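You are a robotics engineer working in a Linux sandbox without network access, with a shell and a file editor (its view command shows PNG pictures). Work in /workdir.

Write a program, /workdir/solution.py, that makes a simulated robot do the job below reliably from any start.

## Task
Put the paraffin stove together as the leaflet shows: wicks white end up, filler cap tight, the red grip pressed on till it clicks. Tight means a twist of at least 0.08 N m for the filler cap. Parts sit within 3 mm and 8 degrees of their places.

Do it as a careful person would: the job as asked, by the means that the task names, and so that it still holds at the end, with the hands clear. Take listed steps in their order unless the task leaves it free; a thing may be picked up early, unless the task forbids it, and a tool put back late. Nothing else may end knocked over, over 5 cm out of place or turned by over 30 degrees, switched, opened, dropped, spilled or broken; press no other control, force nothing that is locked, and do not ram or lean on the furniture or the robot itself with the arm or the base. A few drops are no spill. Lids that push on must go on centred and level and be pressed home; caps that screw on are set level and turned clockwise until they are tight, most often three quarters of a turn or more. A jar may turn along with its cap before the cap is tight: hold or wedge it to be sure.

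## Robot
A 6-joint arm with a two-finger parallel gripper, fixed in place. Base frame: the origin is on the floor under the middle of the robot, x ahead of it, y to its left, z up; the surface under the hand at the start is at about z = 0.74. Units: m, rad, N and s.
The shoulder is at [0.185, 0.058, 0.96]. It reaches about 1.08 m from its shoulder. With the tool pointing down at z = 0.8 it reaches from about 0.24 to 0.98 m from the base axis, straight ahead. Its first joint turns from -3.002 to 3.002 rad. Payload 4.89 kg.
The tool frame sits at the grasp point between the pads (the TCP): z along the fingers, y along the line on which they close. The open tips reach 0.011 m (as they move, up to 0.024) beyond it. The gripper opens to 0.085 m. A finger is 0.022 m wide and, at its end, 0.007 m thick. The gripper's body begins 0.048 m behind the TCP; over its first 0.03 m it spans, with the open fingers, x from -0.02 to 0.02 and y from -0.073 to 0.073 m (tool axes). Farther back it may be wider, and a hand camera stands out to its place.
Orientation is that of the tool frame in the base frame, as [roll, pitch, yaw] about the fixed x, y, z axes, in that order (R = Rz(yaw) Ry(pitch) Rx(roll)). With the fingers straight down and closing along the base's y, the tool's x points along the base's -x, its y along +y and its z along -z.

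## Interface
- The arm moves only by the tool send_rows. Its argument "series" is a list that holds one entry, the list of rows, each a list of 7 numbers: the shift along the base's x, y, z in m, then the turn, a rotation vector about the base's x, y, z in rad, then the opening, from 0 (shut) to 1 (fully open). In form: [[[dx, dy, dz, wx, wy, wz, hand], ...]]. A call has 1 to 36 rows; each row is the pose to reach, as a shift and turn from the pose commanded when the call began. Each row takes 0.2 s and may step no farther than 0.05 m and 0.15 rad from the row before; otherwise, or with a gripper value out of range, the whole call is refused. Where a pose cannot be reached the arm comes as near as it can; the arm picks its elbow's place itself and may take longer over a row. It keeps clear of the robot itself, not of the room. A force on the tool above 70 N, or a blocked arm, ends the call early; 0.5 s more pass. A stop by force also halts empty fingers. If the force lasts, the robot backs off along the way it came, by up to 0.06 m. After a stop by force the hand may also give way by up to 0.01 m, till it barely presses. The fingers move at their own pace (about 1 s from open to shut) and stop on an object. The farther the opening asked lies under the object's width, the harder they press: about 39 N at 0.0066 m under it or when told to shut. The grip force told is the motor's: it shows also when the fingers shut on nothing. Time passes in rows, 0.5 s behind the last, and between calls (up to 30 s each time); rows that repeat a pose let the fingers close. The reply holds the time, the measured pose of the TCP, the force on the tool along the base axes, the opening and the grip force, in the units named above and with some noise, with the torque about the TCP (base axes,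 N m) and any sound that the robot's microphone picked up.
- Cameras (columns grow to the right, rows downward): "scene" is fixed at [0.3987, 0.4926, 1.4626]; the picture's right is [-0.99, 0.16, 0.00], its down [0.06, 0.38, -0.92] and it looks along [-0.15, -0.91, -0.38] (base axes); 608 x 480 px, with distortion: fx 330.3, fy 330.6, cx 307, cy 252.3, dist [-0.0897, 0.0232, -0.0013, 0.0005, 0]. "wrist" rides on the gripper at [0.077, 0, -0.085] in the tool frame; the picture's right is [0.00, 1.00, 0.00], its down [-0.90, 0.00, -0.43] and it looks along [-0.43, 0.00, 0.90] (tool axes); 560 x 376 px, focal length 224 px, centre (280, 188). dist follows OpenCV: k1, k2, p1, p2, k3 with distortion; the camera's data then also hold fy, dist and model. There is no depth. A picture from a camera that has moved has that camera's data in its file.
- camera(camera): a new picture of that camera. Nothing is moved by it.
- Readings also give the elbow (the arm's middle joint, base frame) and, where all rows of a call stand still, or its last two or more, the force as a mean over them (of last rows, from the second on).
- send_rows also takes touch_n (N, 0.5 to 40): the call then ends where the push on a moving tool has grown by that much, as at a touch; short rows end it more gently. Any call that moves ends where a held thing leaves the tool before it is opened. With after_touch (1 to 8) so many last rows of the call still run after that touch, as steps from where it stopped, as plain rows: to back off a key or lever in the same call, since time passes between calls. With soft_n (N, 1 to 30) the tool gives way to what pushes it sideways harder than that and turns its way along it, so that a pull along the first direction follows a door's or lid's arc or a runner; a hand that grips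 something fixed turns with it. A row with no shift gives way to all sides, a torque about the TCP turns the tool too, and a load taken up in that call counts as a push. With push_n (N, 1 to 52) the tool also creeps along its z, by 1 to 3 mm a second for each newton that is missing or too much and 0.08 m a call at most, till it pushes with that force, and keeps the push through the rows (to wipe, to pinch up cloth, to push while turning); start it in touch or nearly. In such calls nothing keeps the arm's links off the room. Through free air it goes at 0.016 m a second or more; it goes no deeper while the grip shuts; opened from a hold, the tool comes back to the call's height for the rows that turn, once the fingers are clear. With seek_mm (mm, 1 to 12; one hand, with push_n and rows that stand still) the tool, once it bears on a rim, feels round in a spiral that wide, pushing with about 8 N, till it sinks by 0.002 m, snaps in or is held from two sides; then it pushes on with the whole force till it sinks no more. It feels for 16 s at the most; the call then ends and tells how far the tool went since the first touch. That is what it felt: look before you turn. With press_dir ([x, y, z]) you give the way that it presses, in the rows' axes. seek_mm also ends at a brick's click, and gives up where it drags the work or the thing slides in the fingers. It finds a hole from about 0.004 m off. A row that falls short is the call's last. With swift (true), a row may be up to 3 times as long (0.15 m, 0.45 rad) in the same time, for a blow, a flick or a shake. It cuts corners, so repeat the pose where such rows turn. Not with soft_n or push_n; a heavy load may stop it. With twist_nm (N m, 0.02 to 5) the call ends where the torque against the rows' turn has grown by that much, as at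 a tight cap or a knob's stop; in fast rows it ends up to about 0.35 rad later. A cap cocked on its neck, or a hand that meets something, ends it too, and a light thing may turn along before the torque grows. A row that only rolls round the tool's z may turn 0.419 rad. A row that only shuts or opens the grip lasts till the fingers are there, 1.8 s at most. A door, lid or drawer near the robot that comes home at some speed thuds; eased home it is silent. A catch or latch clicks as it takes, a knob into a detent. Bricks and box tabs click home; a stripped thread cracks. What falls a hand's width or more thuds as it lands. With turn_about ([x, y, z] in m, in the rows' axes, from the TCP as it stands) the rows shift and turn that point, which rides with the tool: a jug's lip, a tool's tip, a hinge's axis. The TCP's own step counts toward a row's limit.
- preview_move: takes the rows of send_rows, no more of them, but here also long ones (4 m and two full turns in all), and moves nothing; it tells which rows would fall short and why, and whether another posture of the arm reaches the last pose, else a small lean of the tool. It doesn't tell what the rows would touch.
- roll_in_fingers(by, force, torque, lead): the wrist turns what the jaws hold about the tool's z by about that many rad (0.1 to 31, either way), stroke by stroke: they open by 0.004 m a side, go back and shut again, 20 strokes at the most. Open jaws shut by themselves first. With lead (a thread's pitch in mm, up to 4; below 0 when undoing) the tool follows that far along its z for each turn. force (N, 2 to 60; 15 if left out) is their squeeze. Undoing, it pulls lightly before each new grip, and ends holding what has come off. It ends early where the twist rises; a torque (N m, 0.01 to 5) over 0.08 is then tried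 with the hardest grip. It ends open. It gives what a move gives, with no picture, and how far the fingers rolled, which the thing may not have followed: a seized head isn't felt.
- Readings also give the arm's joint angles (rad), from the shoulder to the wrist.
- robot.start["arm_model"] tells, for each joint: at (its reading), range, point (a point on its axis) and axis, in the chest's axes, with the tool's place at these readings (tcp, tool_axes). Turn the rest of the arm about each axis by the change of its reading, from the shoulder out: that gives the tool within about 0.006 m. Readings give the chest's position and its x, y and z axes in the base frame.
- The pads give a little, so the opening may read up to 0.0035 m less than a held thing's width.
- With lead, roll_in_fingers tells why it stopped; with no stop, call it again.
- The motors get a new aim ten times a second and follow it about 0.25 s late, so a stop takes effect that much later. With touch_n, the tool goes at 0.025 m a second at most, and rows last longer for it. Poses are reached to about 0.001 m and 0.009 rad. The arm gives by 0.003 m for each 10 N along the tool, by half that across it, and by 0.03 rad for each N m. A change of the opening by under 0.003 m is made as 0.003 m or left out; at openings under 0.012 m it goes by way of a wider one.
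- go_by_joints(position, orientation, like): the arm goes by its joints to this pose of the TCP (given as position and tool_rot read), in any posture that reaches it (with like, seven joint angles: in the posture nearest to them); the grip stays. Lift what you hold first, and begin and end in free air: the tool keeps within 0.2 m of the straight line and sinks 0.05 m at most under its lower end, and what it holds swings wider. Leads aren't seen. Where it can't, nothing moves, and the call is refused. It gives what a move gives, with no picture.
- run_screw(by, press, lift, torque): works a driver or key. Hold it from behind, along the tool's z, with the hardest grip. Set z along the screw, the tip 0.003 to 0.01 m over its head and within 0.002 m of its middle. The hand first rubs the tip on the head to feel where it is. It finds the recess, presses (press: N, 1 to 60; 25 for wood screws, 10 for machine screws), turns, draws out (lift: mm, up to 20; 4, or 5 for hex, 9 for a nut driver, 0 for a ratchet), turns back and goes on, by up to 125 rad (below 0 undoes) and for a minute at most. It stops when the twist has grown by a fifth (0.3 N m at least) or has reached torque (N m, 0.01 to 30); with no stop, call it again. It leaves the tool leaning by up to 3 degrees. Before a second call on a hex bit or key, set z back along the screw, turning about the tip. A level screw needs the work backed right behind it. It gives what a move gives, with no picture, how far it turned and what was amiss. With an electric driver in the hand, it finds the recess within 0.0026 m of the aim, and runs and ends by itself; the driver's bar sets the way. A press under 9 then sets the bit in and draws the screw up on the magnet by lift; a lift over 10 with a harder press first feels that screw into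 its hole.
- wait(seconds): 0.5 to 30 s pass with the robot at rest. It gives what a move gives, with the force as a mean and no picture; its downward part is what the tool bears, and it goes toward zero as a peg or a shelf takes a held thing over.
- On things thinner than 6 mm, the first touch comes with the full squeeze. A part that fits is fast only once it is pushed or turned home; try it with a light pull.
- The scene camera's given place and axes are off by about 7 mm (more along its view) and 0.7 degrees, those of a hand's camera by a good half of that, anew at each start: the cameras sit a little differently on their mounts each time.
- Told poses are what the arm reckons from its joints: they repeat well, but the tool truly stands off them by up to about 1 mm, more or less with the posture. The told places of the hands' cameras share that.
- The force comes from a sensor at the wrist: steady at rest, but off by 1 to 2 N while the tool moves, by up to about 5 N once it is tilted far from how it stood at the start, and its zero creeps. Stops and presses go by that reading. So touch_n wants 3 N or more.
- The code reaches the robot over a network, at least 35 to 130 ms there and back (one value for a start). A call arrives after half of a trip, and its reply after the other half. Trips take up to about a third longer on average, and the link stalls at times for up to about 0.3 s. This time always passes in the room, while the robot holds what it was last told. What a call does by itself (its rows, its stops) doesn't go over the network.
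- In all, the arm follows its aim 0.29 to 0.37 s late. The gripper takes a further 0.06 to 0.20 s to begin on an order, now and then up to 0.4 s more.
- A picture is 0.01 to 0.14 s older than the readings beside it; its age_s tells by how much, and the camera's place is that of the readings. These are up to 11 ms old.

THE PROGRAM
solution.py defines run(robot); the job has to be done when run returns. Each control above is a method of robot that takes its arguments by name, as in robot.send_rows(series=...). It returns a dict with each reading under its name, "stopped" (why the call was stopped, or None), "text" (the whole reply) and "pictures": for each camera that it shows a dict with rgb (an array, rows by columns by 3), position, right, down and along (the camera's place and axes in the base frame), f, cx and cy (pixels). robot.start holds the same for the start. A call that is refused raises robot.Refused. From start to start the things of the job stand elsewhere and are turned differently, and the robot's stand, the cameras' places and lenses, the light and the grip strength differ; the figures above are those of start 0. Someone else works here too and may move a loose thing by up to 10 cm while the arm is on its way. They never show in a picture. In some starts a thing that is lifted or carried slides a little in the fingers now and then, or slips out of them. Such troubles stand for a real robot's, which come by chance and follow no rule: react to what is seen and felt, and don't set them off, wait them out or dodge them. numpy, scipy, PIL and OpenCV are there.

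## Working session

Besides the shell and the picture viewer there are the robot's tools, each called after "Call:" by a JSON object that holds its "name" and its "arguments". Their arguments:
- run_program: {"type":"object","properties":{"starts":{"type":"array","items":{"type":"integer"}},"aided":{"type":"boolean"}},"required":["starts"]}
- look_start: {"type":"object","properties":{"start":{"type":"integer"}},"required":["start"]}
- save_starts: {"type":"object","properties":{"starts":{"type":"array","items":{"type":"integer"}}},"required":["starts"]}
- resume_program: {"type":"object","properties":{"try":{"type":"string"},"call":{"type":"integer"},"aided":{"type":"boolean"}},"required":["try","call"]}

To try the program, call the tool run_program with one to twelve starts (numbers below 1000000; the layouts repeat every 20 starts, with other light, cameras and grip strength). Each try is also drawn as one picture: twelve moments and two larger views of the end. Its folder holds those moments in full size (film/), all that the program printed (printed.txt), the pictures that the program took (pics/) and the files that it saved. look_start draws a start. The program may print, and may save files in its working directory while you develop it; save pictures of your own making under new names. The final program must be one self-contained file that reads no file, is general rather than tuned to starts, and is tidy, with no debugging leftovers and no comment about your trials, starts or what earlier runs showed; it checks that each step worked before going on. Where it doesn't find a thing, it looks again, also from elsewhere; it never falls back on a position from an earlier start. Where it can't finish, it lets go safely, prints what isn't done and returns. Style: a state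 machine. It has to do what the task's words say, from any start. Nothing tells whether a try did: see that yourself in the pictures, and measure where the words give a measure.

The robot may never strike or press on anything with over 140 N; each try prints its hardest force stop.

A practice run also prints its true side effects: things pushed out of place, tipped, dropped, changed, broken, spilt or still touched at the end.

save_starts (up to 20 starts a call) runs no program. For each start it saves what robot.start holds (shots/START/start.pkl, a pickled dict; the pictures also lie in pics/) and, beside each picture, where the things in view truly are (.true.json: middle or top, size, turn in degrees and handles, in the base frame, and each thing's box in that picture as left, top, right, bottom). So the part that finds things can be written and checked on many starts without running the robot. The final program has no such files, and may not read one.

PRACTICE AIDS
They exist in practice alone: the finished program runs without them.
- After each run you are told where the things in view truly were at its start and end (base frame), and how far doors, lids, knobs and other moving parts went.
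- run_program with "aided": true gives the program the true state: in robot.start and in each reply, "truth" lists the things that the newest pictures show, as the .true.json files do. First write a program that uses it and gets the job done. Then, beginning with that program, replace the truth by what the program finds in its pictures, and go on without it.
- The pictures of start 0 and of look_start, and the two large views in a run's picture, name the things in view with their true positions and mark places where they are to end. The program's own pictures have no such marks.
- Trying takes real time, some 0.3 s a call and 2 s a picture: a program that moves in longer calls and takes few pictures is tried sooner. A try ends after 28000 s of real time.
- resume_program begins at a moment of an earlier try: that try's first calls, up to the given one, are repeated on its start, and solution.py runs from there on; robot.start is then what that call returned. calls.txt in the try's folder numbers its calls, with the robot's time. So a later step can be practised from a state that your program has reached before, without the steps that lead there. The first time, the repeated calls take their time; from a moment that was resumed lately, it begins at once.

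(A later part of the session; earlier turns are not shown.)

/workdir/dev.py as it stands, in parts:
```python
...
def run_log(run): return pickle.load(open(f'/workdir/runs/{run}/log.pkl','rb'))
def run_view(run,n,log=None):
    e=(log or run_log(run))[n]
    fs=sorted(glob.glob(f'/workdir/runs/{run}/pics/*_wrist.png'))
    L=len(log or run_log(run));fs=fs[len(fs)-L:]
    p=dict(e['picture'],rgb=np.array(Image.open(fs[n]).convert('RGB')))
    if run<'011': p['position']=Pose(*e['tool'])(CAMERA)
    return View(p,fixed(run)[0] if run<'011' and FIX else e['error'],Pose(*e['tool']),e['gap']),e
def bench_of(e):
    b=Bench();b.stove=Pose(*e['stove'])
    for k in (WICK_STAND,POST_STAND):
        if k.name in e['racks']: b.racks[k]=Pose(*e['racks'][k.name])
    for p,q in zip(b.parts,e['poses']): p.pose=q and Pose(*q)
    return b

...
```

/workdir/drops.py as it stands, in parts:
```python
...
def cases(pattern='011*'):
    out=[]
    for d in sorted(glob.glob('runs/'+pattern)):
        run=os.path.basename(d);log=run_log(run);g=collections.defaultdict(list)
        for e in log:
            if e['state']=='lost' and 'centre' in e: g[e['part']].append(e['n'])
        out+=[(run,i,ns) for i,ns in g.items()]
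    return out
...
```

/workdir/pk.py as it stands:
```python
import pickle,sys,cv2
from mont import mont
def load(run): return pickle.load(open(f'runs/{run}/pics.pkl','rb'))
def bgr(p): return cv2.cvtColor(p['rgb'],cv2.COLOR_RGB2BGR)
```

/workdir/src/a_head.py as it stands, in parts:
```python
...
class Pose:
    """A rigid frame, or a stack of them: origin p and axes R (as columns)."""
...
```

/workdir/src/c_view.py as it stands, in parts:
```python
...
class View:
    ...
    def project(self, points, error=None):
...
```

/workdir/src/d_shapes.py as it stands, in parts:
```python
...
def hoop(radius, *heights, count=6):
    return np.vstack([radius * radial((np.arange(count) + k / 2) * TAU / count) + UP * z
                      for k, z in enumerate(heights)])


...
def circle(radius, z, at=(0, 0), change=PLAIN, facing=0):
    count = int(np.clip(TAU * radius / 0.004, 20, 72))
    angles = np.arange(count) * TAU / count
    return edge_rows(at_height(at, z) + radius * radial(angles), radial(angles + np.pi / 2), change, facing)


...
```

View /workdir/runs/012_start55/film.png

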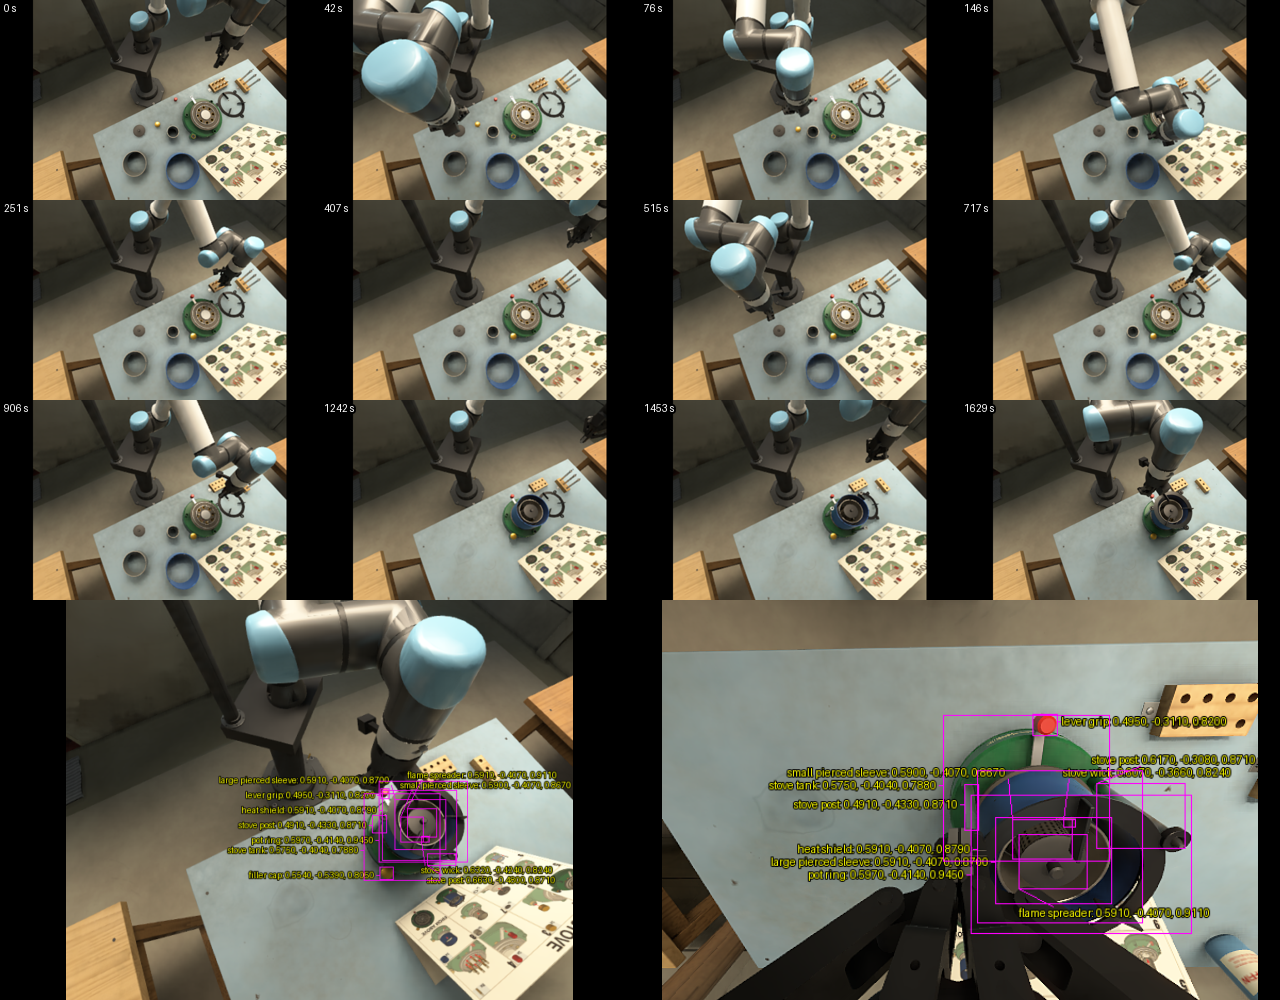

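```bash
cd /workdir && cat mont.py; cat > mv.py <<'E'
import sys
from dev import *
run=sys.argv[1];ns=[int(a) for a in sys.argv[2].split(',')];sc=float(sys.argv[3]) if len(sys.argv)>3 else 1
L=run_log(run);ims=[]
for n in ns:
    v,e=run_view(run,n,L)
    im=cv2.resize(v.picture['rgb'][...,::-1],None,fx=sc,fy=sc,interpolation=cv2.INTER_CUBIC).copy()
    cv2.putText(im,f"{n} {e['state']}",(5,15),0,.5,(0,255,255),1);ims.append(im)
c=2 if sc>1 or len(ims)<5 else 3
while len(ims)%c: ims.append(ims[0]*0)
cv2.imwrite('v/a.png',np.vstack([np.hstack(ims[i:i+c]) for i in range(0,len(ims),c)]))
E
python3 mv.py 012_start55 24,25,26,27,28,31; python3 - <<'E'
import pickle,numpy as np
L=pickle.load(open('/workdir/runs/012_start55/log.pkl','rb'))
seen=set()
for e in L[24:70]:
    T=e['truth'];T=T['things'] if isinstance(T,dict) else T
    for t in T:
        if 'wick' in t['name'] and tuple(t['centre']) not in seen: seen.add(tuple(t['centre']));print(e['n'],t['name'],t['centre'],t.get('tilt'))
E
```

```text
import sys,cv2,numpy as np
def mont(files,out,cols=2,scale=1.0):
    ims=[cv2.imread(f) if isinstance(f,str) else f for f in files]
    ims=[cv2.resize(i,None,fx=scale,fy=scale,interpolation=cv2.INTER_CUBIC if scale>1 else cv2.INTER_AREA) for i in ims]
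    h=max(i.shape[0] for i in ims);w=max(i.shape[1] for i in ims)
    rows=(len(ims)+cols-1)//cols
    M=np.zeros((rows*h,cols*w,3),np.uint8)
    for k,i in enumerate(ims): M[k//cols*h:k//cols*h+i.shape[0],k%cols*w:k%cols*w+i.shape[1]]=i
    cv2.imwrite(out,M)
if __name__=='__main__':
    mont(sys.argv[4:],sys.argv[1],int(sys.argv[2]),float(sys.argv[3]))
24 stove wick [0.712, -0.111, 0.77] 0
24 stove wick [0.691, -0.132, 0.77] 0
24 stove wick [0.67, -0.154, 0.77] 0
24 stove wick [0.039, 0.208, 0.051] 90
24 stove wick [0.688, -0.087, 0.77] 0
24 stove wick [0.667, -0.108, 0.77] 0
24 stove wick [0.646, -0.13, 0.77] 0
24 stove wick [0.624, -0.151, 0.77] 0
69 stove wick [0.548, -0.423, 0.893] 0
```

View /workdir/v/a.png

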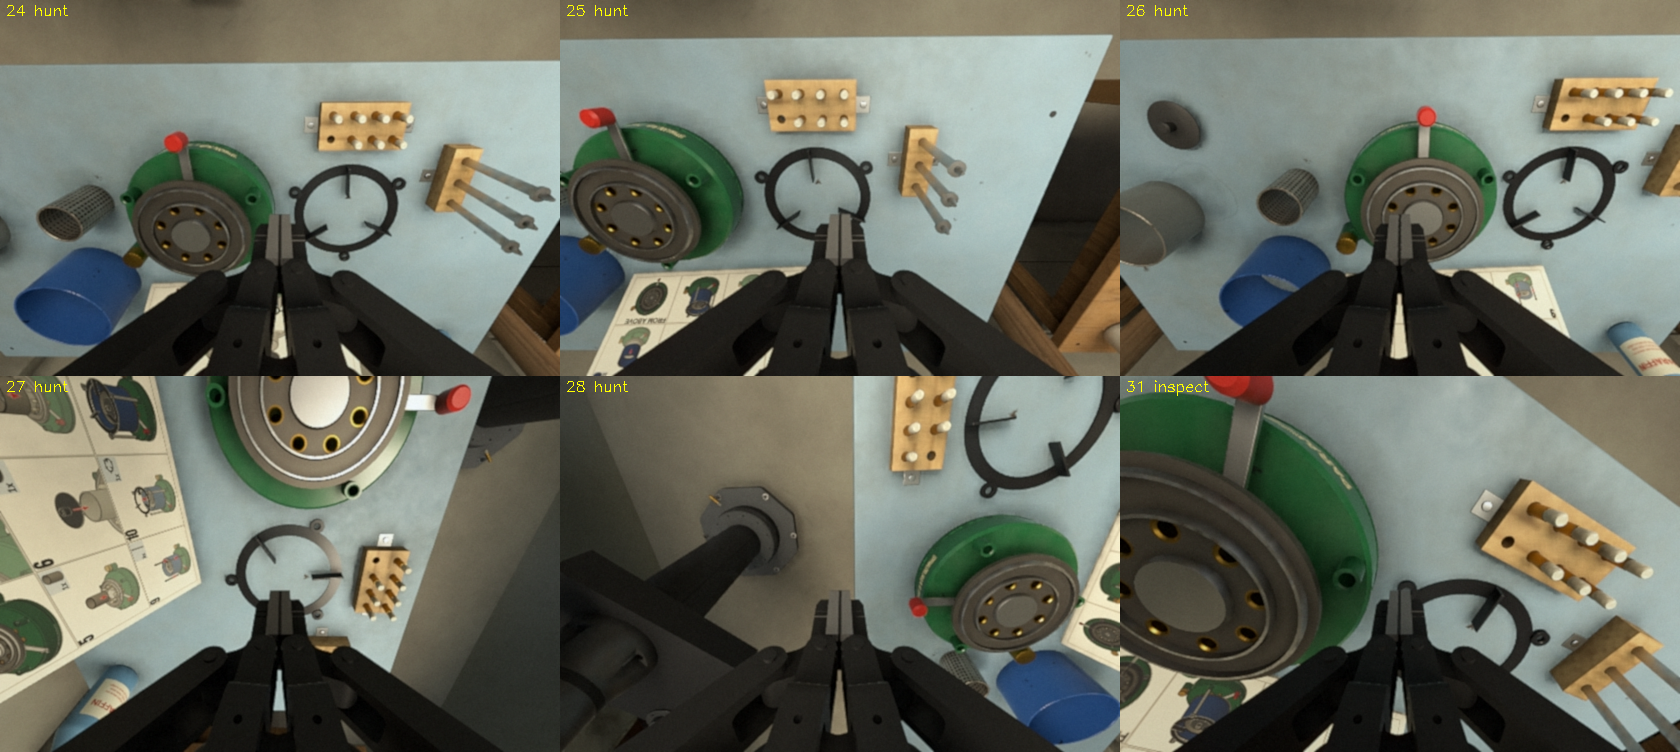

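```bash
cd /workdir && T=runs/012_start52/trace.txt; n=$(grep -n "rescue aside" $T | head -1 | cut -d: -f1); sed -n "$n,+62p" $T | grep -v "pic \|fit ASS" | cut -c1-200; echo ......; n=$(grep -n "not where it was sent" $T | head -1 | cut -d: -f1); sed -n "$((n-14)),$((n+3))p" $T | cut -c1-300
```

```text
     PLAN cost 18.6 rescue aside slant 1 lean 90 tcp [-20.8 0.0 52.0]
      t433.9 [838.0 -265.0 836.0] F [-0.9, 0.9, 0.6] gap 22.8 
take wick#4
      t435.9 [838.1 -266.2 806.8] F [-0.7, 0.6, -0.2] gap 22.8 
      t438.9 [837.1 -265.3 765.6] F [-0.4, 0.8, 0.4] gap 22.8 
      t440.2 [837.1 -265.3 765.8] F [-0.3, 0.8, 0.5] gap 10.8 
lift wick#4
      t442.4 [837.3 -265.5 805.9] F [-0.1, 0.1, -0.5] gap 10.8 
set_aside wick#4
     PLACE [654.0 -258.7 745.2] tilt 90 slant 0
      t446.8 [705.6 -258.6 795.1] F [-0.9, 0.6, 0.4] gap 10.8 
      t449.6 [705.8 -258.8 765.8] F [-0.2, 0.3, 0.4] gap 10.8 TOUCH
      t451.0 [705.8 -258.8 765.8] F [-0.5, 0.3, 0.1] gap 22.4 
      t452.9 [706.1 -258.1 805.8] F [-0.4, 0.0, -0.6] gap 22.4 
      t454.9 [706.3 -258.2 846.0] F [-0.5, 0.7, -0.7] gap 22.4 
inspect wick#4
      t457.9 [731.9 -175.3 851.7] F [-0.1, 0.4, -0.6] gap 0.0 
      t461.4 [768.5 -293.9 819.4] F [-0.3, 0.3, -0.3] gap 0.0 
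      t464.8 [658.7 -351.8 889.6] F [-0.0, 0.2, -0.4] gap 0.0 
      t469.9 [623.0 -169.8 819.2] F [0.1, 0.5, 0.0] gap 0.0 
     FALLEN s0.83 m39 c0.89 t91 [682.5 -256.2 745.2] (true [0.5 0.2 0.8] t90)
approach wick#4
     PLAN cost 5.4 rescue direct slant 41 lean 50 tcp [-21.5 0.0 59.6]
      t492.0 [739.8 -256.4 826.2] F [0.1, 2.3, 0.4] gap 22.8 
take wick#4
      t494.0 [740.1 -257.7 796.6] F [0.6, 2.6, 0.8] gap 22.8 
      t496.9 [712.9 -256.9 766.3] F [0.6, 2.1, -0.1] gap 22.8 
      t498.5 [713.0 -256.9 766.3] F [0.5, 2.1, 0.1] gap 10.4 
lift wick#4
      t500.5 [712.9 -256.8 806.3] F [0.2, 1.6, -0.1] gap 0.0 stopped in row 7: the held thing left the tool; the commanded pose is now the measured one
  !! Trouble('the wick has left the fingers')
recover wick#4
      t502.1 [712.9 -256.4 836.3] F [0.4, 2.4, -0.1] gap 0.0 
inspect wick#4
hunt wick#4
      t504.0 [712.7 -256.6 1010.1] F [-0.3, 2.7, 0.3] gap 0.0 
      t508.4 [662.4 -235.0 1010.0] F [0.1, -0.0, -0.2] gap 0.0 
      t511.6 [796.3 -142.8 1009.4] F [0.2, 0.3, 0.3] gap 0.0 
      t515.8 [569.8 -368.8 1010.4] F [0.3, 0.2, -0.3] gap 0.0 
      t520.6 [775.3 -348.3 1010.0] F [-0.1, 0.6, -0.3] gap 0.0 
      t526.9 [599.3 -171.6 1009.9] F [-0.3, -0.1, -0.5] gap 0.0 
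      t528.8 [577.1 -150.0 1010.1] F [0.3, 0.1, -0.3] gap 0.0 
     FALLEN s0.87 m33 c0.49 t92 [687.4 -256.5 745.9] (true [0.6 0.5 0.1] t90) ; s0.59 m11 c0.83 t95 [908.0 -95.4 771.5] (true [-90.0 -51.6 -1.5] t0) ; s0.61 m7 c0.74 t117 [955.7 -154.7 781.6] (true [-
inspect wick#4
      t554.3 [736.4 -173.4 852.4] F [-0.5, 0.5, 0.4] gap 0.0 
      t557.9 [773.5 -291.4 819.9] F [-0.3, 0.3, -0.4] gap 0.0 
      t561.2 [663.7 -349.8 889.8] F [-0.4, 0.6, 0.2] gap 0.0 
......
      t1097.2 [970.2 -137.2 926.1] F [0.0, 0.1, -0.6] gap 34.0 
      t1100.3 [970.4 -137.8 883.2] F [-0.2, 0.0, -0.2] gap 34.0 
      t1101.8 [970.4 -137.8 883.4] F [-0.3, -0.0, -0.2] gap 17.6 
lift post#14
      t1104.0 [970.5 -138.1 923.0] F [-0.1, -0.4, -2.5] gap 17.6 
carry post#14
      t1106.6 [958.1 -162.1 1052.1] F [1.1, -0.9, -1.9] gap 30.0 heard: thud
      t1108.3 [956.3 -161.4 1072.5] F [0.3, -0.5, -1.5] gap 0.0 
  !! Trouble('INDUCED DROP')
recover post#14
      t1109.3 [956.4 -161.4 1072.4] F [0.4, -0.7, -1.6] gap 0.0 out of reach, approached as far as the arm can: row 1 (row 1: joint 3 at its end (1 is at the shoulder); short by 0.011 m and 0.0 rad)
inspect post#14
hunt post#14
      t1110.5 [956.8 -161.2 1072.7] F [0.4, -0.7, -0.2] gap 0.0 
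  !! Trouble('the arm is not where it was sent')
recover post#14
      t1112.2 [956.7 -161.2 1102.3] F [-0.1, -0.2, -1.0] gap 0.0 
inspect post#14
```

```bash
cd /workdir && cat src/e_fit.py; sed -n '/^class Kind/,$p' src/d_shapes.py
```

```text
# ---------------------------------------------------------------- fitting shapes to pictures

SEATED = [0.001, 0.001, 0.002, 0.01, 0.01, 0.01]  # how far a part in a seat or a hole may be off


def unhidden(points, view, others):
    """Which points the view can see; `others` are (shape, pose) pairs that may hide them."""
    clear = view.sees(points)
    for shape, pose in others:
        back = pose.inv()
        clear[clear] &= ~shape.hides(back(view.camera.p), back(points[clear]))
    return clear


def in_sight(shape, pose, view, others=()):
    edges = shape.outline(pose.inv()(view.camera.p))
    points = pose(edges[:, :3])
    return edges[unhidden(points, view, others) & view.novel(*view.normals(points, edges[:, 3:6] @ pose.R.T))]


class Fit:
    """The pose that lays a shape's edges onto those in the pictures.

    `slack` says how far the pose may be off (shift and turn, in `frame`), and `play` how far the camera
    may be. `support` is the share of the `count` edge points in sight that the pictures bear out.
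    """

    def __init__(self, shape, pose, views, slack, others=(), frame=None, play=np.zeros(6), spans=(5, 3, 2, 1.5)):
        self.shape, self.views, self.frame = shape, views, frame or Pose(pose.p)
        self.local = self.frame.inv() @ pose
        self.scale = np.concatenate([slack, play])
        self.state = np.zeros(12)
        for span in spans:
            self.match(span, others)
            self.solve(span)
        self.pose, self.change = self.unpack(self.state)
        self.borne = self.clarity * (abs(self.misses(self.state)) < 0.9)
        self.support = float(self.borne.sum() / max(self.count, 12))

    def evidence(self, bar):
        """How much more of the edges is borne out than the share `bar`; edges that coincide count once."""
        shares = [[]]
        for _, _, places, _ in self.pairs:
            _, cell, crowd = np.unique(np.round(places / 3) @ [1, 1000], return_inverse=True, return_counts=True)
            shares.append(1 / crowd[cell])
        return float(np.concatenate(shares) @ (self.borne - bar))

    def unpack(self, state):
        step = state * self.scale
        return self.frame @ Pose(step[:3], turn(step[3:6])) @ self.local, step[6:]

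    def match(self, span, others):
        self.pairs, self.clarity, self.count = [], np.zeros(0), 0
        pose, change = self.unpack(self.state)
        for view in self.views:
            edges = in_sight(self.shape, pose, view, others)
            if len(edges):
                clarity, places, normals = view.edges_near(pose(edges[:, :3]), edges[:, 3:6] @ pose.R.T,
                                                           edges[:, 9:], span, view.error + change)
                self.pairs.append((view, edges[:, :3], places, normals))
                self.clarity = np.concatenate([self.clarity, clarity])
                self.count += len(edges)

    def misses(self, state):
        pose, change = self.unpack(state)
        return np.concatenate([[]] + [((view.project(pose(points), view.error + change) - places) * normals).sum(1)
                                      for view, points, places, normals in self.pairs])

    def solve(self, span):
        """One step of robust least squares, with the slack as the prior."""
        free = np.flatnonzero(self.scale)
        misses = self.misses(self.state)
        slopes = np.stack([(self.misses(self.state + 0.01 * np.eye(12)[k]) - misses) / 0.01 for k in free], 1)
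        step = np.zeros(len(free))
        for width in np.linspace(0.5, 0.25, 6) * span:
            weights = 1.5 * self.clarity / (1 + ((misses + slopes @ step) / width) ** 2)
            normal = slopes.T @ (slopes * weights[:, None]) + np.eye(len(free))
            step = -np.linalg.solve(normal, slopes.T @ (weights * misses) + self.state[free])
        self.state[free] += step


def fit_camera(shape, pose, views):
    """Fit a thing and the camera's mounting together, from several first guesses: the best Fit and error."""
    results = []
    for guess in 0.007 * np.vstack([np.zeros(6), np.eye(6)[:3], -np.eye(6)[:3]]):
        for view in views:
            view.correct(guess)
        start = Pose(pose.p + at_height(views[0].told.R @ guess[:3], 0), pose.R)
        fit = Fit(shape, start, views, [0.01, 0.01, 0, 0, 0, 0.03], play=[0.006] * 3 + [0.008] * 3,
                  spans=(12, 10, 8, 6, 4, 3, 2, 1.5, 1.5))
        results.append((fit, guess + fit.change))
    return max(results, key=lambda result: result[0].support)


def fit_held(kind, pose, view, others, doubt):
    """Fit a part in the fingers, `doubt` from where it is believed, allowing that it has slid down or swung."""
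    pinch = view.tool @ Pose([0, 0, tip_reach(view.gap) - 0.009])
    slack = np.array([0.001, 0.0007, 0.0003, 0.008, 0.02, 0.008]) + doubt * np.array([1, 0, 1, 0, 15, 0])
    still = Fit(kind.shape, pose, [view], slack, others, pinch)
    edges = kind.shape.outline(pose.inv()(view.camera.p))
    lever = np.linalg.norm(pose(edges[:, :3]) - pinch.p, axis=1).max()
    guesses, scores = [], []
    for swing in np.arange(-12, 13) * 0.003 / lever if kind.period or doubt else (-0.02, 0, 0.02):
        for slide in np.arange(-3 * doubt, min(kind.shape.height - kind.tips - 0.002, 0.024), 0.0015):
            guess = pinch @ Pose(R=pitched(swing)) @ pinch.inv() @ pose.shifted(-UP * slide)
            fit, seen = view.agreement(guess(edges[:, :3]), edges[:, 3:6] @ guess.R.T, 1)
            guesses.append((guess, np.array([slide, swing * lever])))
            scores.append((fit * seen).sum() / (seen.sum() + 0.2 * len(edges)) - 0.1 * abs(swing))
    picks = []
    for k in np.argsort(scores)[::-1]:
        if len(picks) < 4 and all(abs(guesses[k][1] - move).sum() > 0.005 for _, move in picks):
            picks.append(guesses[k])
    slid = max((Fit(kind.shape, guess, [view], [0.0003 + doubt, 0.0007, 0.0015, 0.008, 0.02, 0.008], others, pinch,
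                    spans=(3, 2, 1.5)) for guess, _ in picks), key=lambda fit: fit.support)
    return slid if slid.support > still.support + 0.1 else still


def colour_match(kind, pose, views, table, others=()):
    """How well the pictures show the kind's colour at this pose, from 0 to 1."""
    match = 1.0
    if kind is STOVE_POST and pose.tilt < 0.2:
        return match  # a standing post mirrors the things round it and has no colour of its own
    for coat in kind.coats:
        points = pose(coat.points)
        values = np.concatenate([coat.likeness(view.tints(points, table))[unhidden(points, view, others)]
                                 for view in views])
        match *= values.sum() / max(len(values), 3) if coat is kind.coat else (values.sum() + 3) / (len(values) + 3)
    return float(match)


def likely_spots(kind, view, table, centre, span):
    """Upright poses round `centre` at which colour and edges suggest the kind, the best first."""
    steps = np.arange(-span, span, 0.004)
    spots = centre + np.stack([*np.meshgrid(steps, steps), np.zeros((len(steps),) * 2)], -1).reshape(-1, 3)
    coat = kind.coat
    spots = spots[view.sees(spots + coat.points[0]) | view.sees(spots + coat.points[3])]
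    skin = spots[:, None] + coat.points
    seen = view.sees(skin)
    colour = (coat.likeness(view.tints(skin, table)) * seen).sum(1) / np.maximum(seen.sum(1), 0.6 * len(coat.points))
    keep = np.argsort(-colour)[:min(600 if kind.period else 3000, (colour > 0.3).sum())]
    spots, colour = spots[keep], colour[keep]
    angles = np.arange(0, kind.period, 0.1) if kind.period else np.zeros(1)
    scores = np.zeros((len(angles), len(spots)))
    for row, angle in zip(scores, angles):
        edges = spun(kind.shape.edges[::1 + len(kind.shape.edges) // 150], angle)
        points = spots[:, None] + edges[:, :3]
        fit, seen = view.agreement(points, edges[:, 3:6], 2)
        seen *= ((view.camera.p - points) * edges[:, 6:9]).sum(2) >= 0
        row[:] = colour ** 0.5 * (fit * seen).sum(1) / (seen.sum(1) + 0.1 * len(edges))
    best, poses = scores.max(0), []
    while len(poses) < 3 and len(best) and best.max() > 0.04:
        k = best.argmax()
        poses.append(Pose(spots[k], yawed(angles[scores[:, k].argmax()])))
        best[np.linalg.norm(spots - spots[k], axis=1) < 0.012] = 0
    return poses


def on_table(kind, pose, views, table, others):
    """Whether bare table shows round a thing that stands at this pose."""
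    points = pose(hoop(kind.shape.radius + 0.012, 0, count=24))
    others = [*others, (kind.shape, pose)]
    tints = np.concatenate([view.tints(points, table)[unhidden(points, view, others)] for view in views])
    return (abs(tints[:, :2]).max(1) < 0.06).sum() > 0.25 * len(tints)


def search(kind, views, table, centre, span, others=(), height_slack=0.0):
    """Where the kind stands upright, within `span` of `centre`: a Fit, or None."""
    best, merit = None, 0.0
    slack = [0.006, 0.006, height_slack, 0, 0, 0.1 * bool(kind.period)]
    for view in views:
        for pose in likely_spots(kind, view, table, centre, span):
            fit = Fit(kind.shape, pose, views, slack, others)
            colour = colour_match(kind, fit.pose, views, table, others)
            free = all(shape.distance(place.inv()(fit.pose(kind.coat.points))).min() > 0 for shape, place in others)
            if (free and fit.support > 0.45 and colour > 0.4 and fit.support * colour ** 0.3 > merit
                    and on_table(kind, fit.pose, views, table, others)):
                best, merit = fit, fit.support * colour ** 0.3
    return best


def bare_table(points, views, table):
    """Which points of the table's plane some view shows to be bare."""
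    return np.any([view.sees(points) & (abs(view.tints(points, table)[..., :2]).max(-1) < 0.06) for view in views], 0)


def find_leaflet(stove, views, table):
    """The pose of the leaflet that leans behind the stove, from the line where its paper begins; or None."""
    grid = np.stack(np.meshgrid(np.arange(-0.36, -0.13, 0.004), np.arange(-0.5, 0.5, 0.004), 0), -1)[:, :, 0]
    points = stove(grid)
    paper = np.any([view.sees(points) & (PAPER.likeness(view.tints(points, table)) > 0.5) for view in views], 0)
    paper &= ~bare_table(points, views, table)
    paper = grid[cv2.morphologyEx(paper.astype(np.uint8), cv2.MORPH_OPEN, np.ones((5, 2))) > 0]
    if len(paper) < 100:
        return None
    bands = []
    for angle in np.arange(-0.35, 0.35, 0.025):
        turned = paper @ yawed(angle)
        front = np.percentile(turned[:, 0], 99.5)
        bands.append((turned[turned[:, 0] > front - 0.025, 1], front, angle))
    band, front, angle = max(bands, key=lambda found: len(found[0]))
    foot = Pose([front, (band.min() + band.max()) / 2, 0], pitched(-0.33))
    return stove @ Pose(R=yawed(angle)) @ foot


def green_spots(view, height):
    """The places at this height that look most like the stove's green tank, the best first."""
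    steps = np.arange(-1.2, 1.2, 0.01)
    grid = np.stack([*np.meshgrid(steps, steps), np.full((len(steps),) * 2, height)], -1)
    red, green, blue = np.moveaxis(view.colour(grid), -1, 0)
    mask = ((green > 1.25 * red + 2) & (green > 1.1 * blue + 2)).astype(np.float32)
    score = (cv2.blur(mask, (25, 25)) - cv2.blur(mask, (45, 45))) * (np.linalg.norm(grid[..., :2], axis=2) < 1.2)
    spots = []
    while len(spots) < 3 and score.max() > 0.03:
        spots.append(grid[np.unravel_index(score.argmax(), score.shape)])
        score[np.linalg.norm(grid - spots[-1], axis=2) < 0.25] = 0
    return spots
class Kind:
    """How a kind of thing looks and how it is handled.

    `period` is the turn that maps it onto itself, 0 if it is round. As a rule the pads take it across
    `width`, `out` from its axis, with their tips at the height `tips`; `holds` are all the pairs of height
    and width at which they can. It goes `entry` deep into its seat and is set down with the force `push`.
    """

    def __init__(self, name, shape, *coats, period=0.0, width=0.0, out=0.0, tips=0.0, holds=(), entry=0.0,
                 push=8.0):
        self.name, self.shape, self.coats, self.coat, self.period = name, shape, coats, coats[0], period
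        self.width, self.out, self.tips, self.entry, self.push = width, out, tips, entry, push
        self.holds = [hold if isinstance(hold, tuple) else (hold, width) for hold in holds]
        self.tube = len(shape.walls) == 1 and shape.walls[0, 3] > 0
        self.rod = shape.height > 4 * shape.radius
        self.size = max(shape.height / 2, shape.radius)
        self.play = 0.012 if self.rod and width < 0.015 else 0.016


WOOD = (0.2, 0.45), (-0.6, -0.25), (-0.7, 0.4)
GREY = (0.055, 0.2), (-0.17, -0.02), (-1.5, -0.1)
PAPER = Coat(None, (0.1, 0.25), (-0.25, -0.09), (-0.25, 0.7))
TANK = Kind("stove", STOVE, Coat(hoop(0.113, 0.035, 0.035), (-0.9, -0.15), (-0.7, -0.15), (-1.6, 0.2)), period=TAU)
WICK_STAND = Kind("wick rack", WICK_RACK, Coat(hoop(0.026, 0.018, 0.012), *WOOD), period=np.pi)
POST_STAND = Kind("post rack", POST_RACK, Coat(hoop(0.016, 0.025, 0.012), *WOOD), period=np.pi)
FILLER_CAP = Kind("filler cap", CAP, Coat(hoop(0.009, 0.012), (0.1, 0.6), (-1.8, -0.42), (-1.5, 0.6)),
                  width=0.0335, tips=0.004, holds=[0.005, 0.008, 0.011], entry=0.011, push=6)
LEVER_GRIP = Kind("red grip", GRIP, Coat(hoop(0.005, 0.014), (0.55, 2.0), (-0.4, 0.1), (-2.2, 0.2)),
                  width=0.0218, tips=0.006, holds=[0.007, 0.012, 0.016], entry=0.014, push=14)
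STOVE_WICK = Kind("wick", WICK, Coat(hoop(0.002, 0.053), (0.07, 0.22), (-0.25, -0.05), (-0.45, 0.7)),
                  Coat(hoop(0.002, 0.01, 0.023, 0.036, count=2), (0.17, 0.5), (-1.4, -0.4), (-1.4, 0.3)),
                  width=0.0105, tips=0.044, holds=[0.052, 0.046, 0.034, 0.022, 0.01], entry=0.035, push=12)
SMALL = Kind("small sleeve", SMALL_SLEEVE, Coat(hoop(0.03, 0.03, 0.06), *GREY),
             width=0.066, tips=0.048, holds=[0.06], entry=0.006)
FLAME_SPREADER = Kind("flame spreader", SPREADER, Coat(hoop(0.026, 0.008, 0.008), *GREY),
                      width=0.015, tips=0.0115, holds=[0.02, (0.0075, 0.0734)], entry=0.006, push=6)
LARGE = Kind("large sleeve", LARGE_SLEEVE, Coat(hoop(0.058, 0.03, 0.06), *GREY),
             width=0.003, out=0.0594, tips=0.058, holds=[0.07], entry=0.006)
HEAT_SHIELD = Kind("heat shield", SHIELD, Coat(hoop(0.079, 0.03, 0.07), (-0.7, -0.12), (0.2, 0.7), (-1.8, 0.2)),
                   width=0.003, out=0.0808, tips=0.075, holds=[0.087], entry=0.006)
STOVE_POST = Kind("post", POST,
                  Coat(hoop(0.002, 0.045, 0.07, 0.095, 0.12, count=3), (0.08, 0.14), (-0.09, 0.0), (-0.45, 0.45)),
                  width=0.0175, tips=0.117, holds=[(z, 0.012) for z in (0.11, 0.09, 0.07, 0.05, 0.025)],
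                  entry=0.021, push=10)
POT_RING = Kind("pot ring", RING, Coat(hoop(0.085, 0.002, 0.002), (0.04, 0.3), (-0.2, 0.02), (-2.5, -0.8)),
                period=TAU / 3, width=0.002, out=0.054, tips=0.004, holds=[0.013], entry=0.012)
```

```bash
cd /workdir && cat drops.py t32.py; python3 mv.py 012_start53 46,47,48,49 1; grep -n "pic 4[0-9]\|pic 5[0-9]\|no way" runs/012_start53/trace.txt | head -30 | tr '\n' ' '
```

```text
exec(open('/workdir/dev.py').read())
import os,sys,collections
def cases(pattern='011*'):
    out=[]
    for d in sorted(glob.glob('runs/'+pattern)):
        run=os.path.basename(d);log=run_log(run);g=collections.defaultdict(list)
        for e in log:
            if e['state']=='lost' and 'centre' in e: g[e['part']].append(e['n'])
        out+=[(run,i,ns) for i,ns in g.items()]
    return out
def things(e):
    T=e['truth'];return T['things'] if isinstance(T,dict) else T
import os
os.environ['OMP_NUM_THREADS']=os.environ['OPENBLAS_NUM_THREADS']='1'
exec(open('/workdir/drops.py').read())
C=cases();F=pickle.load(open('found.pkl','rb'));LF=pickle.load(open('leaf.pkl','rb'));TR=pickle.load(open('true2.pkl','rb'))
sel=[k for k,c in enumerate(C) if c[1] in eval(sys.argv[1]) and F.get(k)]
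sel.sort(key=lambda k:(min(C[k][1],2) if C[k][1]<10 else 14 if 14<=C[k][1]<17 else C[k][1]))
for k in sel:
    run,i,ns=C[k];log=run_log(run);e=log[ns[0]];b=bench_of(e);part=b.parts[i];b.leaflet=Pose(*LF[run][1:])
    st=pickle.load(open(f'shots/{int(run[9:])%20}/start.pkl','rb'));P=Planner(b,Reach(st))
    part.pose=Pose(*F[k][0][5:7])
    if part.pose.tilt<.06 and part.kind.rod: continue
    t=time.time();p=P.picking(part,part.pose);s=f'{k} {part.kind.name[:6]} t{np.degrees(part.pose.tilt):.0f} z{1000*(part.pose(part.kind.shape.middle)[2]-b.level):.0f} '
    if p:
        pick=p.pose@p.grasp;s+=f"c{p.cost:.1f} {'U' if p.family.usual else 'R'} sl{180-np.degrees(pick.tilt):.0f} "
        if p.direct: s+='seat sl%.0f'%(180-np.degrees((P.seat_for(part,p)@p.grasp).tilt))
        else:
            V=[run_view(run,n,log)[0] for n in ns]
            try: q=P.place_for(part,p,V,e['table']);s+='aside t%.0f sl%.0f at %s'%(np.degrees(q.tilt),180-np.degrees((q@p.grasp).tilt),(b.stove.inv()(q.p)[:2]*100).round())
            except Trouble as x: s+='NOPLACE'
    else: s+='NONE'
    print(s,'%.1fs'%(time.time()-t),end=' | ',flush=True)
273:   pic 40 279:   pic 41 298:   pic 42 300:   pic 43 302:   pic 44 304:   pic 45 307:   pic 46 313:   pic 47 315:   pic 48 317:   pic 49 319:   pic 50 325:  !! Trouble('there is no way to get at the wick') 329:   pic 51 331:   pic 52 333:   pic 53 335:   pic 54 341:  !! Trouble('there is no way to get at the wick') 345:   pic 55 347:   pic 56 349:   pic 57 351:   pic 58 357:  !! Trouble('there is no way to get at the wick') 361:   pic 59 373:  !! Trouble('there is no way to get at the wick') 389:  !! Trouble('there is no way to get at the wick') 405:  !! Trouble('there is no way to get at the wick') 421:  !! Trouble('there is no way to get at the wick')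 437:  !! Trouble('there is no way to get at the wick') 
```

```bash
cd /workdir && sed -n '1,/^class Kind/p' src/d_shapes.py
```

```text
# ---------------------------------------------------------------- shapes

PLAIN = (0, 0, 0)
FROM_BRASS = (-0.6, -0.15, 0.75)
FROM_RED = (-0.6, 0.55, 0.55)
FROM_WHITE = (0.7, 0, -0.7)
FROM_GLINT = (-0.75, -0.6, -0.25)
FROM_STEEL = (-1.7, 1.35, 1.1)
TO_GREEN = (-0.8, 0.5, -0.3)
FROM_DARK = (0.58, 0.58, 0.58)
TO_DARK = (-0.58, -0.58, -0.58)
TO_BRASS = (0.85, 0.4, -0.3)


def hoop(radius, *heights, count=6):
    return np.vstack([radius * radial((np.arange(count) + k / 2) * TAU / count) + UP * z
                      for k, z in enumerate(heights)])


def drum(radius, foot, top, bore=-1.0, at=(0, 0)):
    """An upright cylinder or tube."""
    return [at[0], at[1], radius, bore, foot, top]


def edge_rows(points, tangents, change, facing):
    """Edge points as rows: place, tangent, the way that has to face the eye, change of colour outward."""
    return np.hstack([points, tangents, facing * np.cross(tangents, UP), np.tile(change, (len(points), 1))])


def circle(radius, z, at=(0, 0), change=PLAIN, facing=0):
    count = int(np.clip(TAU * radius / 0.004, 20, 72))
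    angles = np.arange(count) * TAU / count
    return edge_rows(at_height(at, z) + radius * radial(angles), radial(angles + np.pi / 2), change, facing)


def border(corners, change=PLAIN, facing=0, step=0.004):
    """Edge points along a run of straight lines, which goes anticlockwise round its inside."""
    rows = []
    for a, b in zip(np.array(corners[:-1], float), np.array(corners[1:], float)):
        count = int(np.ceil(np.linalg.norm(b - a) / step))
        along = (np.arange(count)[:, None] + 0.5) / count
        rows.append(edge_rows(a + (b - a) * along, np.tile(unit(b - a), (count, 1)), change, facing))
    return np.vstack(rows)


def disc(radius, foot, top, at=(0, 0), change=PLAIN):
    """The silhouette of a flat disc; with foot and top exchanged, that of a hole."""
    return np.vstack([circle(radius, foot, at, change, 1), circle(radius, top, at, change, -1)])


def block(x0, x1, y, foot, top, change=PLAIN):
    """The silhouette of a low block."""
    corners = [(x1, y), (x0, y), (x0, -y), (x1, -y), (x1, y)]
    return np.vstack([border([(*c, z) for c in corners], change, facing) for z, facing in ((foot, 1), (top, -1))])


def spun(edges, angle):
    """Edge points turned about the upright axis."""
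    return np.hstack([edges[:, k:k + 3] @ yawed(angle).T for k in (0, 3, 6)] + [edges[:, 9:]])


class Shape:
    """A thing in its own frame, whose origin is the middle of its foot.

    `walls` are drums whose sides show as edges; `bulk` are further drums that only take up room.
    """

    def __init__(self, edges, walls=(), bulk=(), flank=PLAIN):
        self.edges, self.flank = np.vstack(edges), flank
        self.walls = np.array(walls, float).reshape(-1, 6)
        self.drums = np.vstack([self.walls, np.array(bulk, float).reshape(-1, 6)])
        self.height = self.drums[:, 5].max()
        self.radius = (np.hypot(self.drums[:, 0], self.drums[:, 1]) + self.drums[:, 2]).max()
        self.middle = UP * self.height / 2
        self.flip = Pose(2 * self.middle, turn([np.pi, 0, 0]))
        self.cloud = np.vstack([hoop(radius, z, count=int(4 + radius / 0.004)) + [x, y, 0]
                                for x, y, radius, _, foot, top in self.drums
                                for z in np.linspace(foot, top, 2 + int((top - foot) / max(radius, 0.012) * 1.5))])

    def outline(self, eye):
        """The edge points in sight from `eye`, with the silhouettes of the walls."""
        if eye[2] > self.height:
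            rows = [self.edges[((eye - self.edges[:, :3]) * self.edges[:, 6:9]).sum(1) >= 0]]
        else:
            rows = [self.edges * (np.arange(12) < 6)]
        for x, y, radius, _, foot, top in self.walls:
            toward = eye - [x, y, 0]
            if flat(toward) > 1.3 * radius:
                for side in (-1, 1):
                    rim = [x, y, 0] + radius * radial(bearing(toward) + side * np.arccos(radius / flat(toward)))
                    rows.append(border([at_height(rim, z) for z in (foot, top)[::side]], self.flank,
                                       step=max(0.003, (top - foot) / 9.5)))
        rows = np.vstack(rows)
        return rows[~self.hides(eye, rows[:, :3])]

    def hides(self, eye, points, margin=-0.0004):
        radius, bore, foot, top = self.drums[:, 2:].T
        ray, start = (eye - points)[:, None], points[:, None, :2] - self.drums[:, :2]
        rise = np.where(abs(ray[..., 2]) < 1e-6, 1e-6, ray[..., 2])
        first, last = np.sort([np.clip((z - points[:, 2:]) / rise, 0, 1) for z in (foot - margin, top + margin)], 0)
        closest = np.clip(-(ray[..., :2] * start).sum(2) / ((ray[..., :2] ** 2).sum(2) + 1e-12), first, last)
        near, *ends = (np.linalg.norm(start + t[..., None] * ray[..., :2], axis=2) for t in (closest, first, last))
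        return ((last > first) & (near < radius + margin) & (np.maximum(*ends) > bore - margin)).any(1)

    def distance(self, points):
        """How far each point is from the bulk."""
        radius, bore, foot, top = self.drums[:, 2:].T
        out, z = np.linalg.norm(points[:, None, :2] - self.drums[:, :2], axis=2), points[:, 2:]
        across, along = np.maximum(out - radius, bore - out), np.maximum(foot - z, z - top)
        outside = np.hypot(np.maximum(across, 0), np.maximum(along, 0))
        return (outside + np.minimum(np.maximum(across, along), 0)).min(1)


def sleeve(radius, height, wall):
    return Shape([circle(radius, height), circle(radius - wall, height), circle(radius, 0), circle(radius - wall, 0)],
                 [drum(radius, 0, height, radius - wall)])


THIRDS = np.arange(3) * TAU / 3
TUBES = 0.045 * radial((np.arange(8) + 0.5) * TAU / 8)
SOCKETS = 0.103 * radial(THIRDS + np.pi)
NECK = 0.137 * radial(TAU / 3)
PIN = np.array([0.135, 0, 0])
PLATE, BOSS, SOCKET_TOP, NECK_TOP, PIN_TOP, LEVER_TOP = 0.09, 0.096, 0.076, 0.0675, 0.081, 0.0675

STOVE = Shape(
    [circle(0.0862, PLATE, change=TO_GREEN), circle(0.0275, BOSS), circle(0.0095, 0.067, NECK, TO_BRASS),
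     circle(0.0557, BOSS, change=TO_DARK), circle(0.0531, BOSS, change=FROM_DARK),
     circle(0.0766, BOSS, change=TO_DARK), circle(0.0741, BOSS, change=FROM_DARK),
     *[circle(0.0085, PLATE, at, FROM_BRASS) for at in TUBES],
     *[circle(0.006, SOCKET_TOP, at, FROM_DARK) for at in SOCKETS],
     *[circle(0.01, SOCKET_TOP, at) for at in SOCKETS],
     border([(0.095, -0.0067, LEVER_TOP), (0.142, -0.0067, LEVER_TOP), (0.142, 0.0067, LEVER_TOP),
             (0.095, 0.0067, LEVER_TOP)], TO_DARK)],
    bulk=[drum(0.12, 0, 0.045), drum(0.1, 0.045, 0.06), drum(0.0862, 0.06, PLATE), drum(0.0275, PLATE, BOSS),
          drum(0.0557, PLATE, BOSS, 0.0531), drum(0.0766, PLATE, BOSS, 0.0741),
          drum(0.016, 0, 0.055, at=NECK), drum(0.012, 0.055, 0.065, at=NECK),
          drum(0.003, LEVER_TOP, PIN_TOP, at=PIN), drum(0.007, LEVER_TOP - 0.003, LEVER_TOP, at=PIN),
          *[drum(0.01, 0.045, SOCKET_TOP, at=at) for at in SOCKETS]])
CAP = Shape([circle(0.0163, 0, change=FROM_BRASS, facing=1), circle(0.0166, 0.0159, change=FROM_BRASS, facing=-1),
             circle(0.0166, 0.0159, change=FROM_GLINT, facing=1), circle(0.013, 0)],
            [drum(0.0163, 0, 0.014)], [drum(0.015, 0, 0.016)])
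GRIP = Shape([circle(0.0106, 0, change=FROM_RED, facing=1), circle(0.0109, 0.0205, change=FROM_RED, facing=-1),
              circle(0.0109, 0.0205, facing=1), circle(0.008, 0.024, facing=1), circle(0.0033, 0)],
             [drum(0.0106, 0, 0.0205)], [drum(0.008, 0.0205, 0.024)])
WICK = Shape([circle(0.0047, 0.0587, facing=-1), circle(0.0053, 0.044, change=FROM_WHITE, facing=1),
              circle(0.005, 0.001, facing=1)], [drum(0.0053, 0.002, 0.058)])
SMALL_SLEEVE = sleeve(0.033, 0.075, 0.003)
LARGE_SLEEVE = sleeve(0.0608, 0.08, 0.0028)
SHIELD = sleeve(0.0818, 0.0975, 0.002)
SPREADER = Shape([disc(0.0367, 0.006, 0.009), circle(0.0072, 0.025, facing=-1)], [drum(0.0075, 0.009, 0.025)],
                 [drum(0.0367, 0.006, 0.009), drum(0.028, 0, 0.006)])
POST = Shape([circle(0.009, 0.14), circle(0.009, 0.1352), circle(0.0035, 0.14, facing=1),
              circle(0.0016, 0.152, facing=-1), circle(0.0049, 0.0005, facing=1)],
             [drum(0.006, 0.005, 0.133), drum(0.009, 0.1352, 0.14), drum(0.0035, 0.14, 0.147)],
             [drum(0.0016, 0.147, 0.152), drum(0.0045, 0, 0.005)], FROM_STEEL)
EYES = 0.103 * radial(THIRDS + np.pi)
RING = Shape(
    [disc(0.0941, 0, 0.0035), disc(0.0765, 0.0035, 0.0005), *[disc(0.0107, 0.001, 0.007, at) for at in EYES],
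     *[disc(0.0048, 0.006, 0.002, at) for at in EYES],
     *[spun(block(0.041, 0.075, 0.001, 0.004, 0.021), angle) for angle in THIRDS]],
    bulk=[drum(0.094, 0, 0.0035, 0.0765), *[drum(0.0107, 0, 0.007, 0.0048, at) for at in EYES],
          *[drum(0.001, 0.004, 0.021, at=r * radial(a)) for a in THIRDS for r in np.arange(0.042, 0.094, 0.005)]])


def rack(length, width, height, holes):
    """A wooden block; the drums that stand for it leave the holes' room free."""
    return Shape([block(-length / 2, length / 2, width / 2, 0, height, FROM_BRASS),
                  *[circle(0.0062, height, at, FROM_DARK, 1) for at in holes]],
                 bulk=[drum(0.02, 0, height, at=(x, y)) for x in np.linspace(-1, 1, 6) * (length / 2 - 0.02)
                       for y in np.linspace(-1, 1, 2) * (width / 2 - 0.02)])


LEAFLET = Shape([border([(0, -0.22, 0), (0, 0.22, 0)])],
                bulk=[drum(r, 0, 0.32, at=(-r, y)) for r, count in ((0.03, 12), (0.1, 4))
                      for y in np.linspace(r - 0.23, 0.23 - r, count)])
WICK_HOLES = np.array([(x, y, 0) for y in (-0.017, 0.017) for x in (-0.045, -0.015, 0.015, 0.045)])
POST_HOLES = np.array([(x, 0, 0) for x in (-0.036, 0, 0.036)])
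WICK_RACK = rack(0.124, 0.067, 0.022, WICK_HOLES)
POST_RACK = rack(0.109, 0.04, 0.03, POST_HOLES)


# ---------------------------------------------------------------- kinds of things

class Coat:
    """Points within a thing, and the bounds of the colour that they show (see View.tints)."""

    def __init__(self, points, red, blue, bright):
        self.points, self.bounds = points, np.array([red, blue, bright])

    def likeness(self, tints):
        beyond = np.maximum(np.maximum(self.bounds[:, 0] - tints, tints - self.bounds[:, 1]), 0)
        return np.exp(-0.5 * ((beyond / [0.03, 0.04, 0.2]) ** 2).sum(-1))


class Kind:
```

```bash
cd /workdir && cat > t33.py <<'E'
exec(open('/workdir/drops.py').read())
C=cases();TR=pickle.load(open('true2.pkl','rb'))
import collections
S=collections.defaultdict(list)
for k,(run,i,ns) in enumerate(C):
    log=run_log(run);e=log[ns[0]];b=bench_of(e)
    t=TR.get(k) if isinstance(TR,dict) else TR[k]
    S[b.parts[i].kind.name].append((k,t))
for n,l in S.items():
    print(n,len(l),l[0])
    print('   none:',[k for k,t in l if t is None])
E
python3 t33.py | cut -c1-300; python3 mv.py 012_start53 47,48,49,50 1
```

```text
red grip 7 (0, None)
   none: [0, 10, 28, 36, 71, 81]
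wick 36 (1, (array([ 0.4785, -0.4913,  0.7949]), array([[-0.1818,  0.9833,  0.0057],
       [-0.9819, -0.1812, -0.0557],
       [-0.0537, -0.0157,  0.9984]]), [0.479, -0.494, 0.825], 0))
   none: []
small sleeve 8 (4, (array([ 0.3276, -0.6043,  0.7391]), array([[-0.9739, -0.2272, -0.0021],
       [ 0.2272, -0.9739,  0.0022],
       [-0.0026,  0.0017,  1.    ]]), [0.327, -0.604, 0.777], 0))
   none: []
flame spreader 8 (5, (array([ 0.5223, -0.4784,  0.8375]), array([[ 0.6341,  0.7729, -0.0215],
       [-0.7723,  0.6345,  0.0313],
       [ 0.0378, -0.0033,  0.9993]]), [0.521, -0.478, 0.849], 0))
   none: []
large sleeve 8 (6, (array([ 0.0603, -0.6569,  0.8194]), array([[-0.4177, -0.9086, -0.0031],
       [-0.9086,  0.4177,  0.0021],
       [-0.0006,  0.0036, -1.    ]]), [0.06, -0.657, 0.78], 180))
   none: []
heat shield 8 (7, (array([ 0.4451, -0.7509,  0.7397]), array([[ 0.9752,  0.2211,  0.001 ],
       [-0.2211,  0.9752, -0.0052],
       [-0.0022,  0.0048,  1.    ]]), [0.445, -0.751, 0.789], 0))
   none: []
pot ring 12 (8, (array([ 0.7612, -0.3507,  0.7381]), array([[-0.0468,  0.9987,  0.0188],
       [-0.9989, -0.0469,  0.0097],
       [ 0.0106, -0.0184,  0.9998]]), [0.761, -0.352, 0.75], 0))
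   none: []
filler cap 9 (9, None)
   none: [9, 27, 45, 63, 70, 80, 90]
post 10 (32, (array([ 0.8858, -0.2219,  0.7451]), array([[ 0.0021,  0.7117, -0.7025],
       [ 0.0018, -0.7025, -0.7117],
       [-1.    ,  0.0002, -0.0028]])))
   none: []
```

View /workdir/v/a.png

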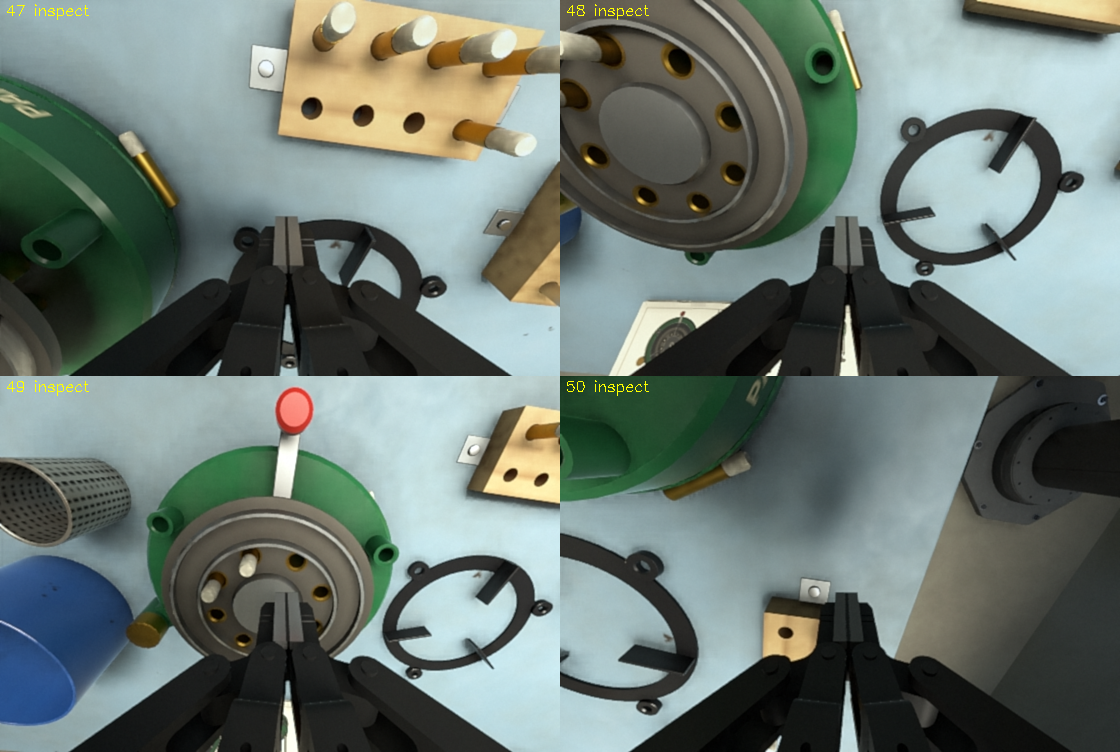

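```bash
cd /workdir && cat > t34.py <<'E'
from dev import *
run='012_start53';L=run_log(run);ims=[]
for n in (47,50):
    v,e=run_view(run,n,L);S=Pose(*e['stove'])
    im=cv2.resize(np.clip(v.picture['rgb'][...,::-1]*1.5,0,255).astype(np.uint8),None,fx=3,fy=3,interpolation=cv2.INTER_CUBIC)
    for r,z,c in ((.115,0,(0,0,255)),(.115,.04,(255,0,255)),(.12,.045,(0,255,255)),(.1,.06,(255,255,0))):
        for q in v.project(S(hoop(r,z,count=150))):
            if abs(q).max()<2000: cv2.circle(im,tuple(np.round((q+.5)*3-.5).astype(int).tolist()),1,c,-1)
    ims.append(im[:1000,:850])
cv2.imwrite('v/a.png',np.hstack(ims))
E
python3 t34.py
```

```text
(no output)
```

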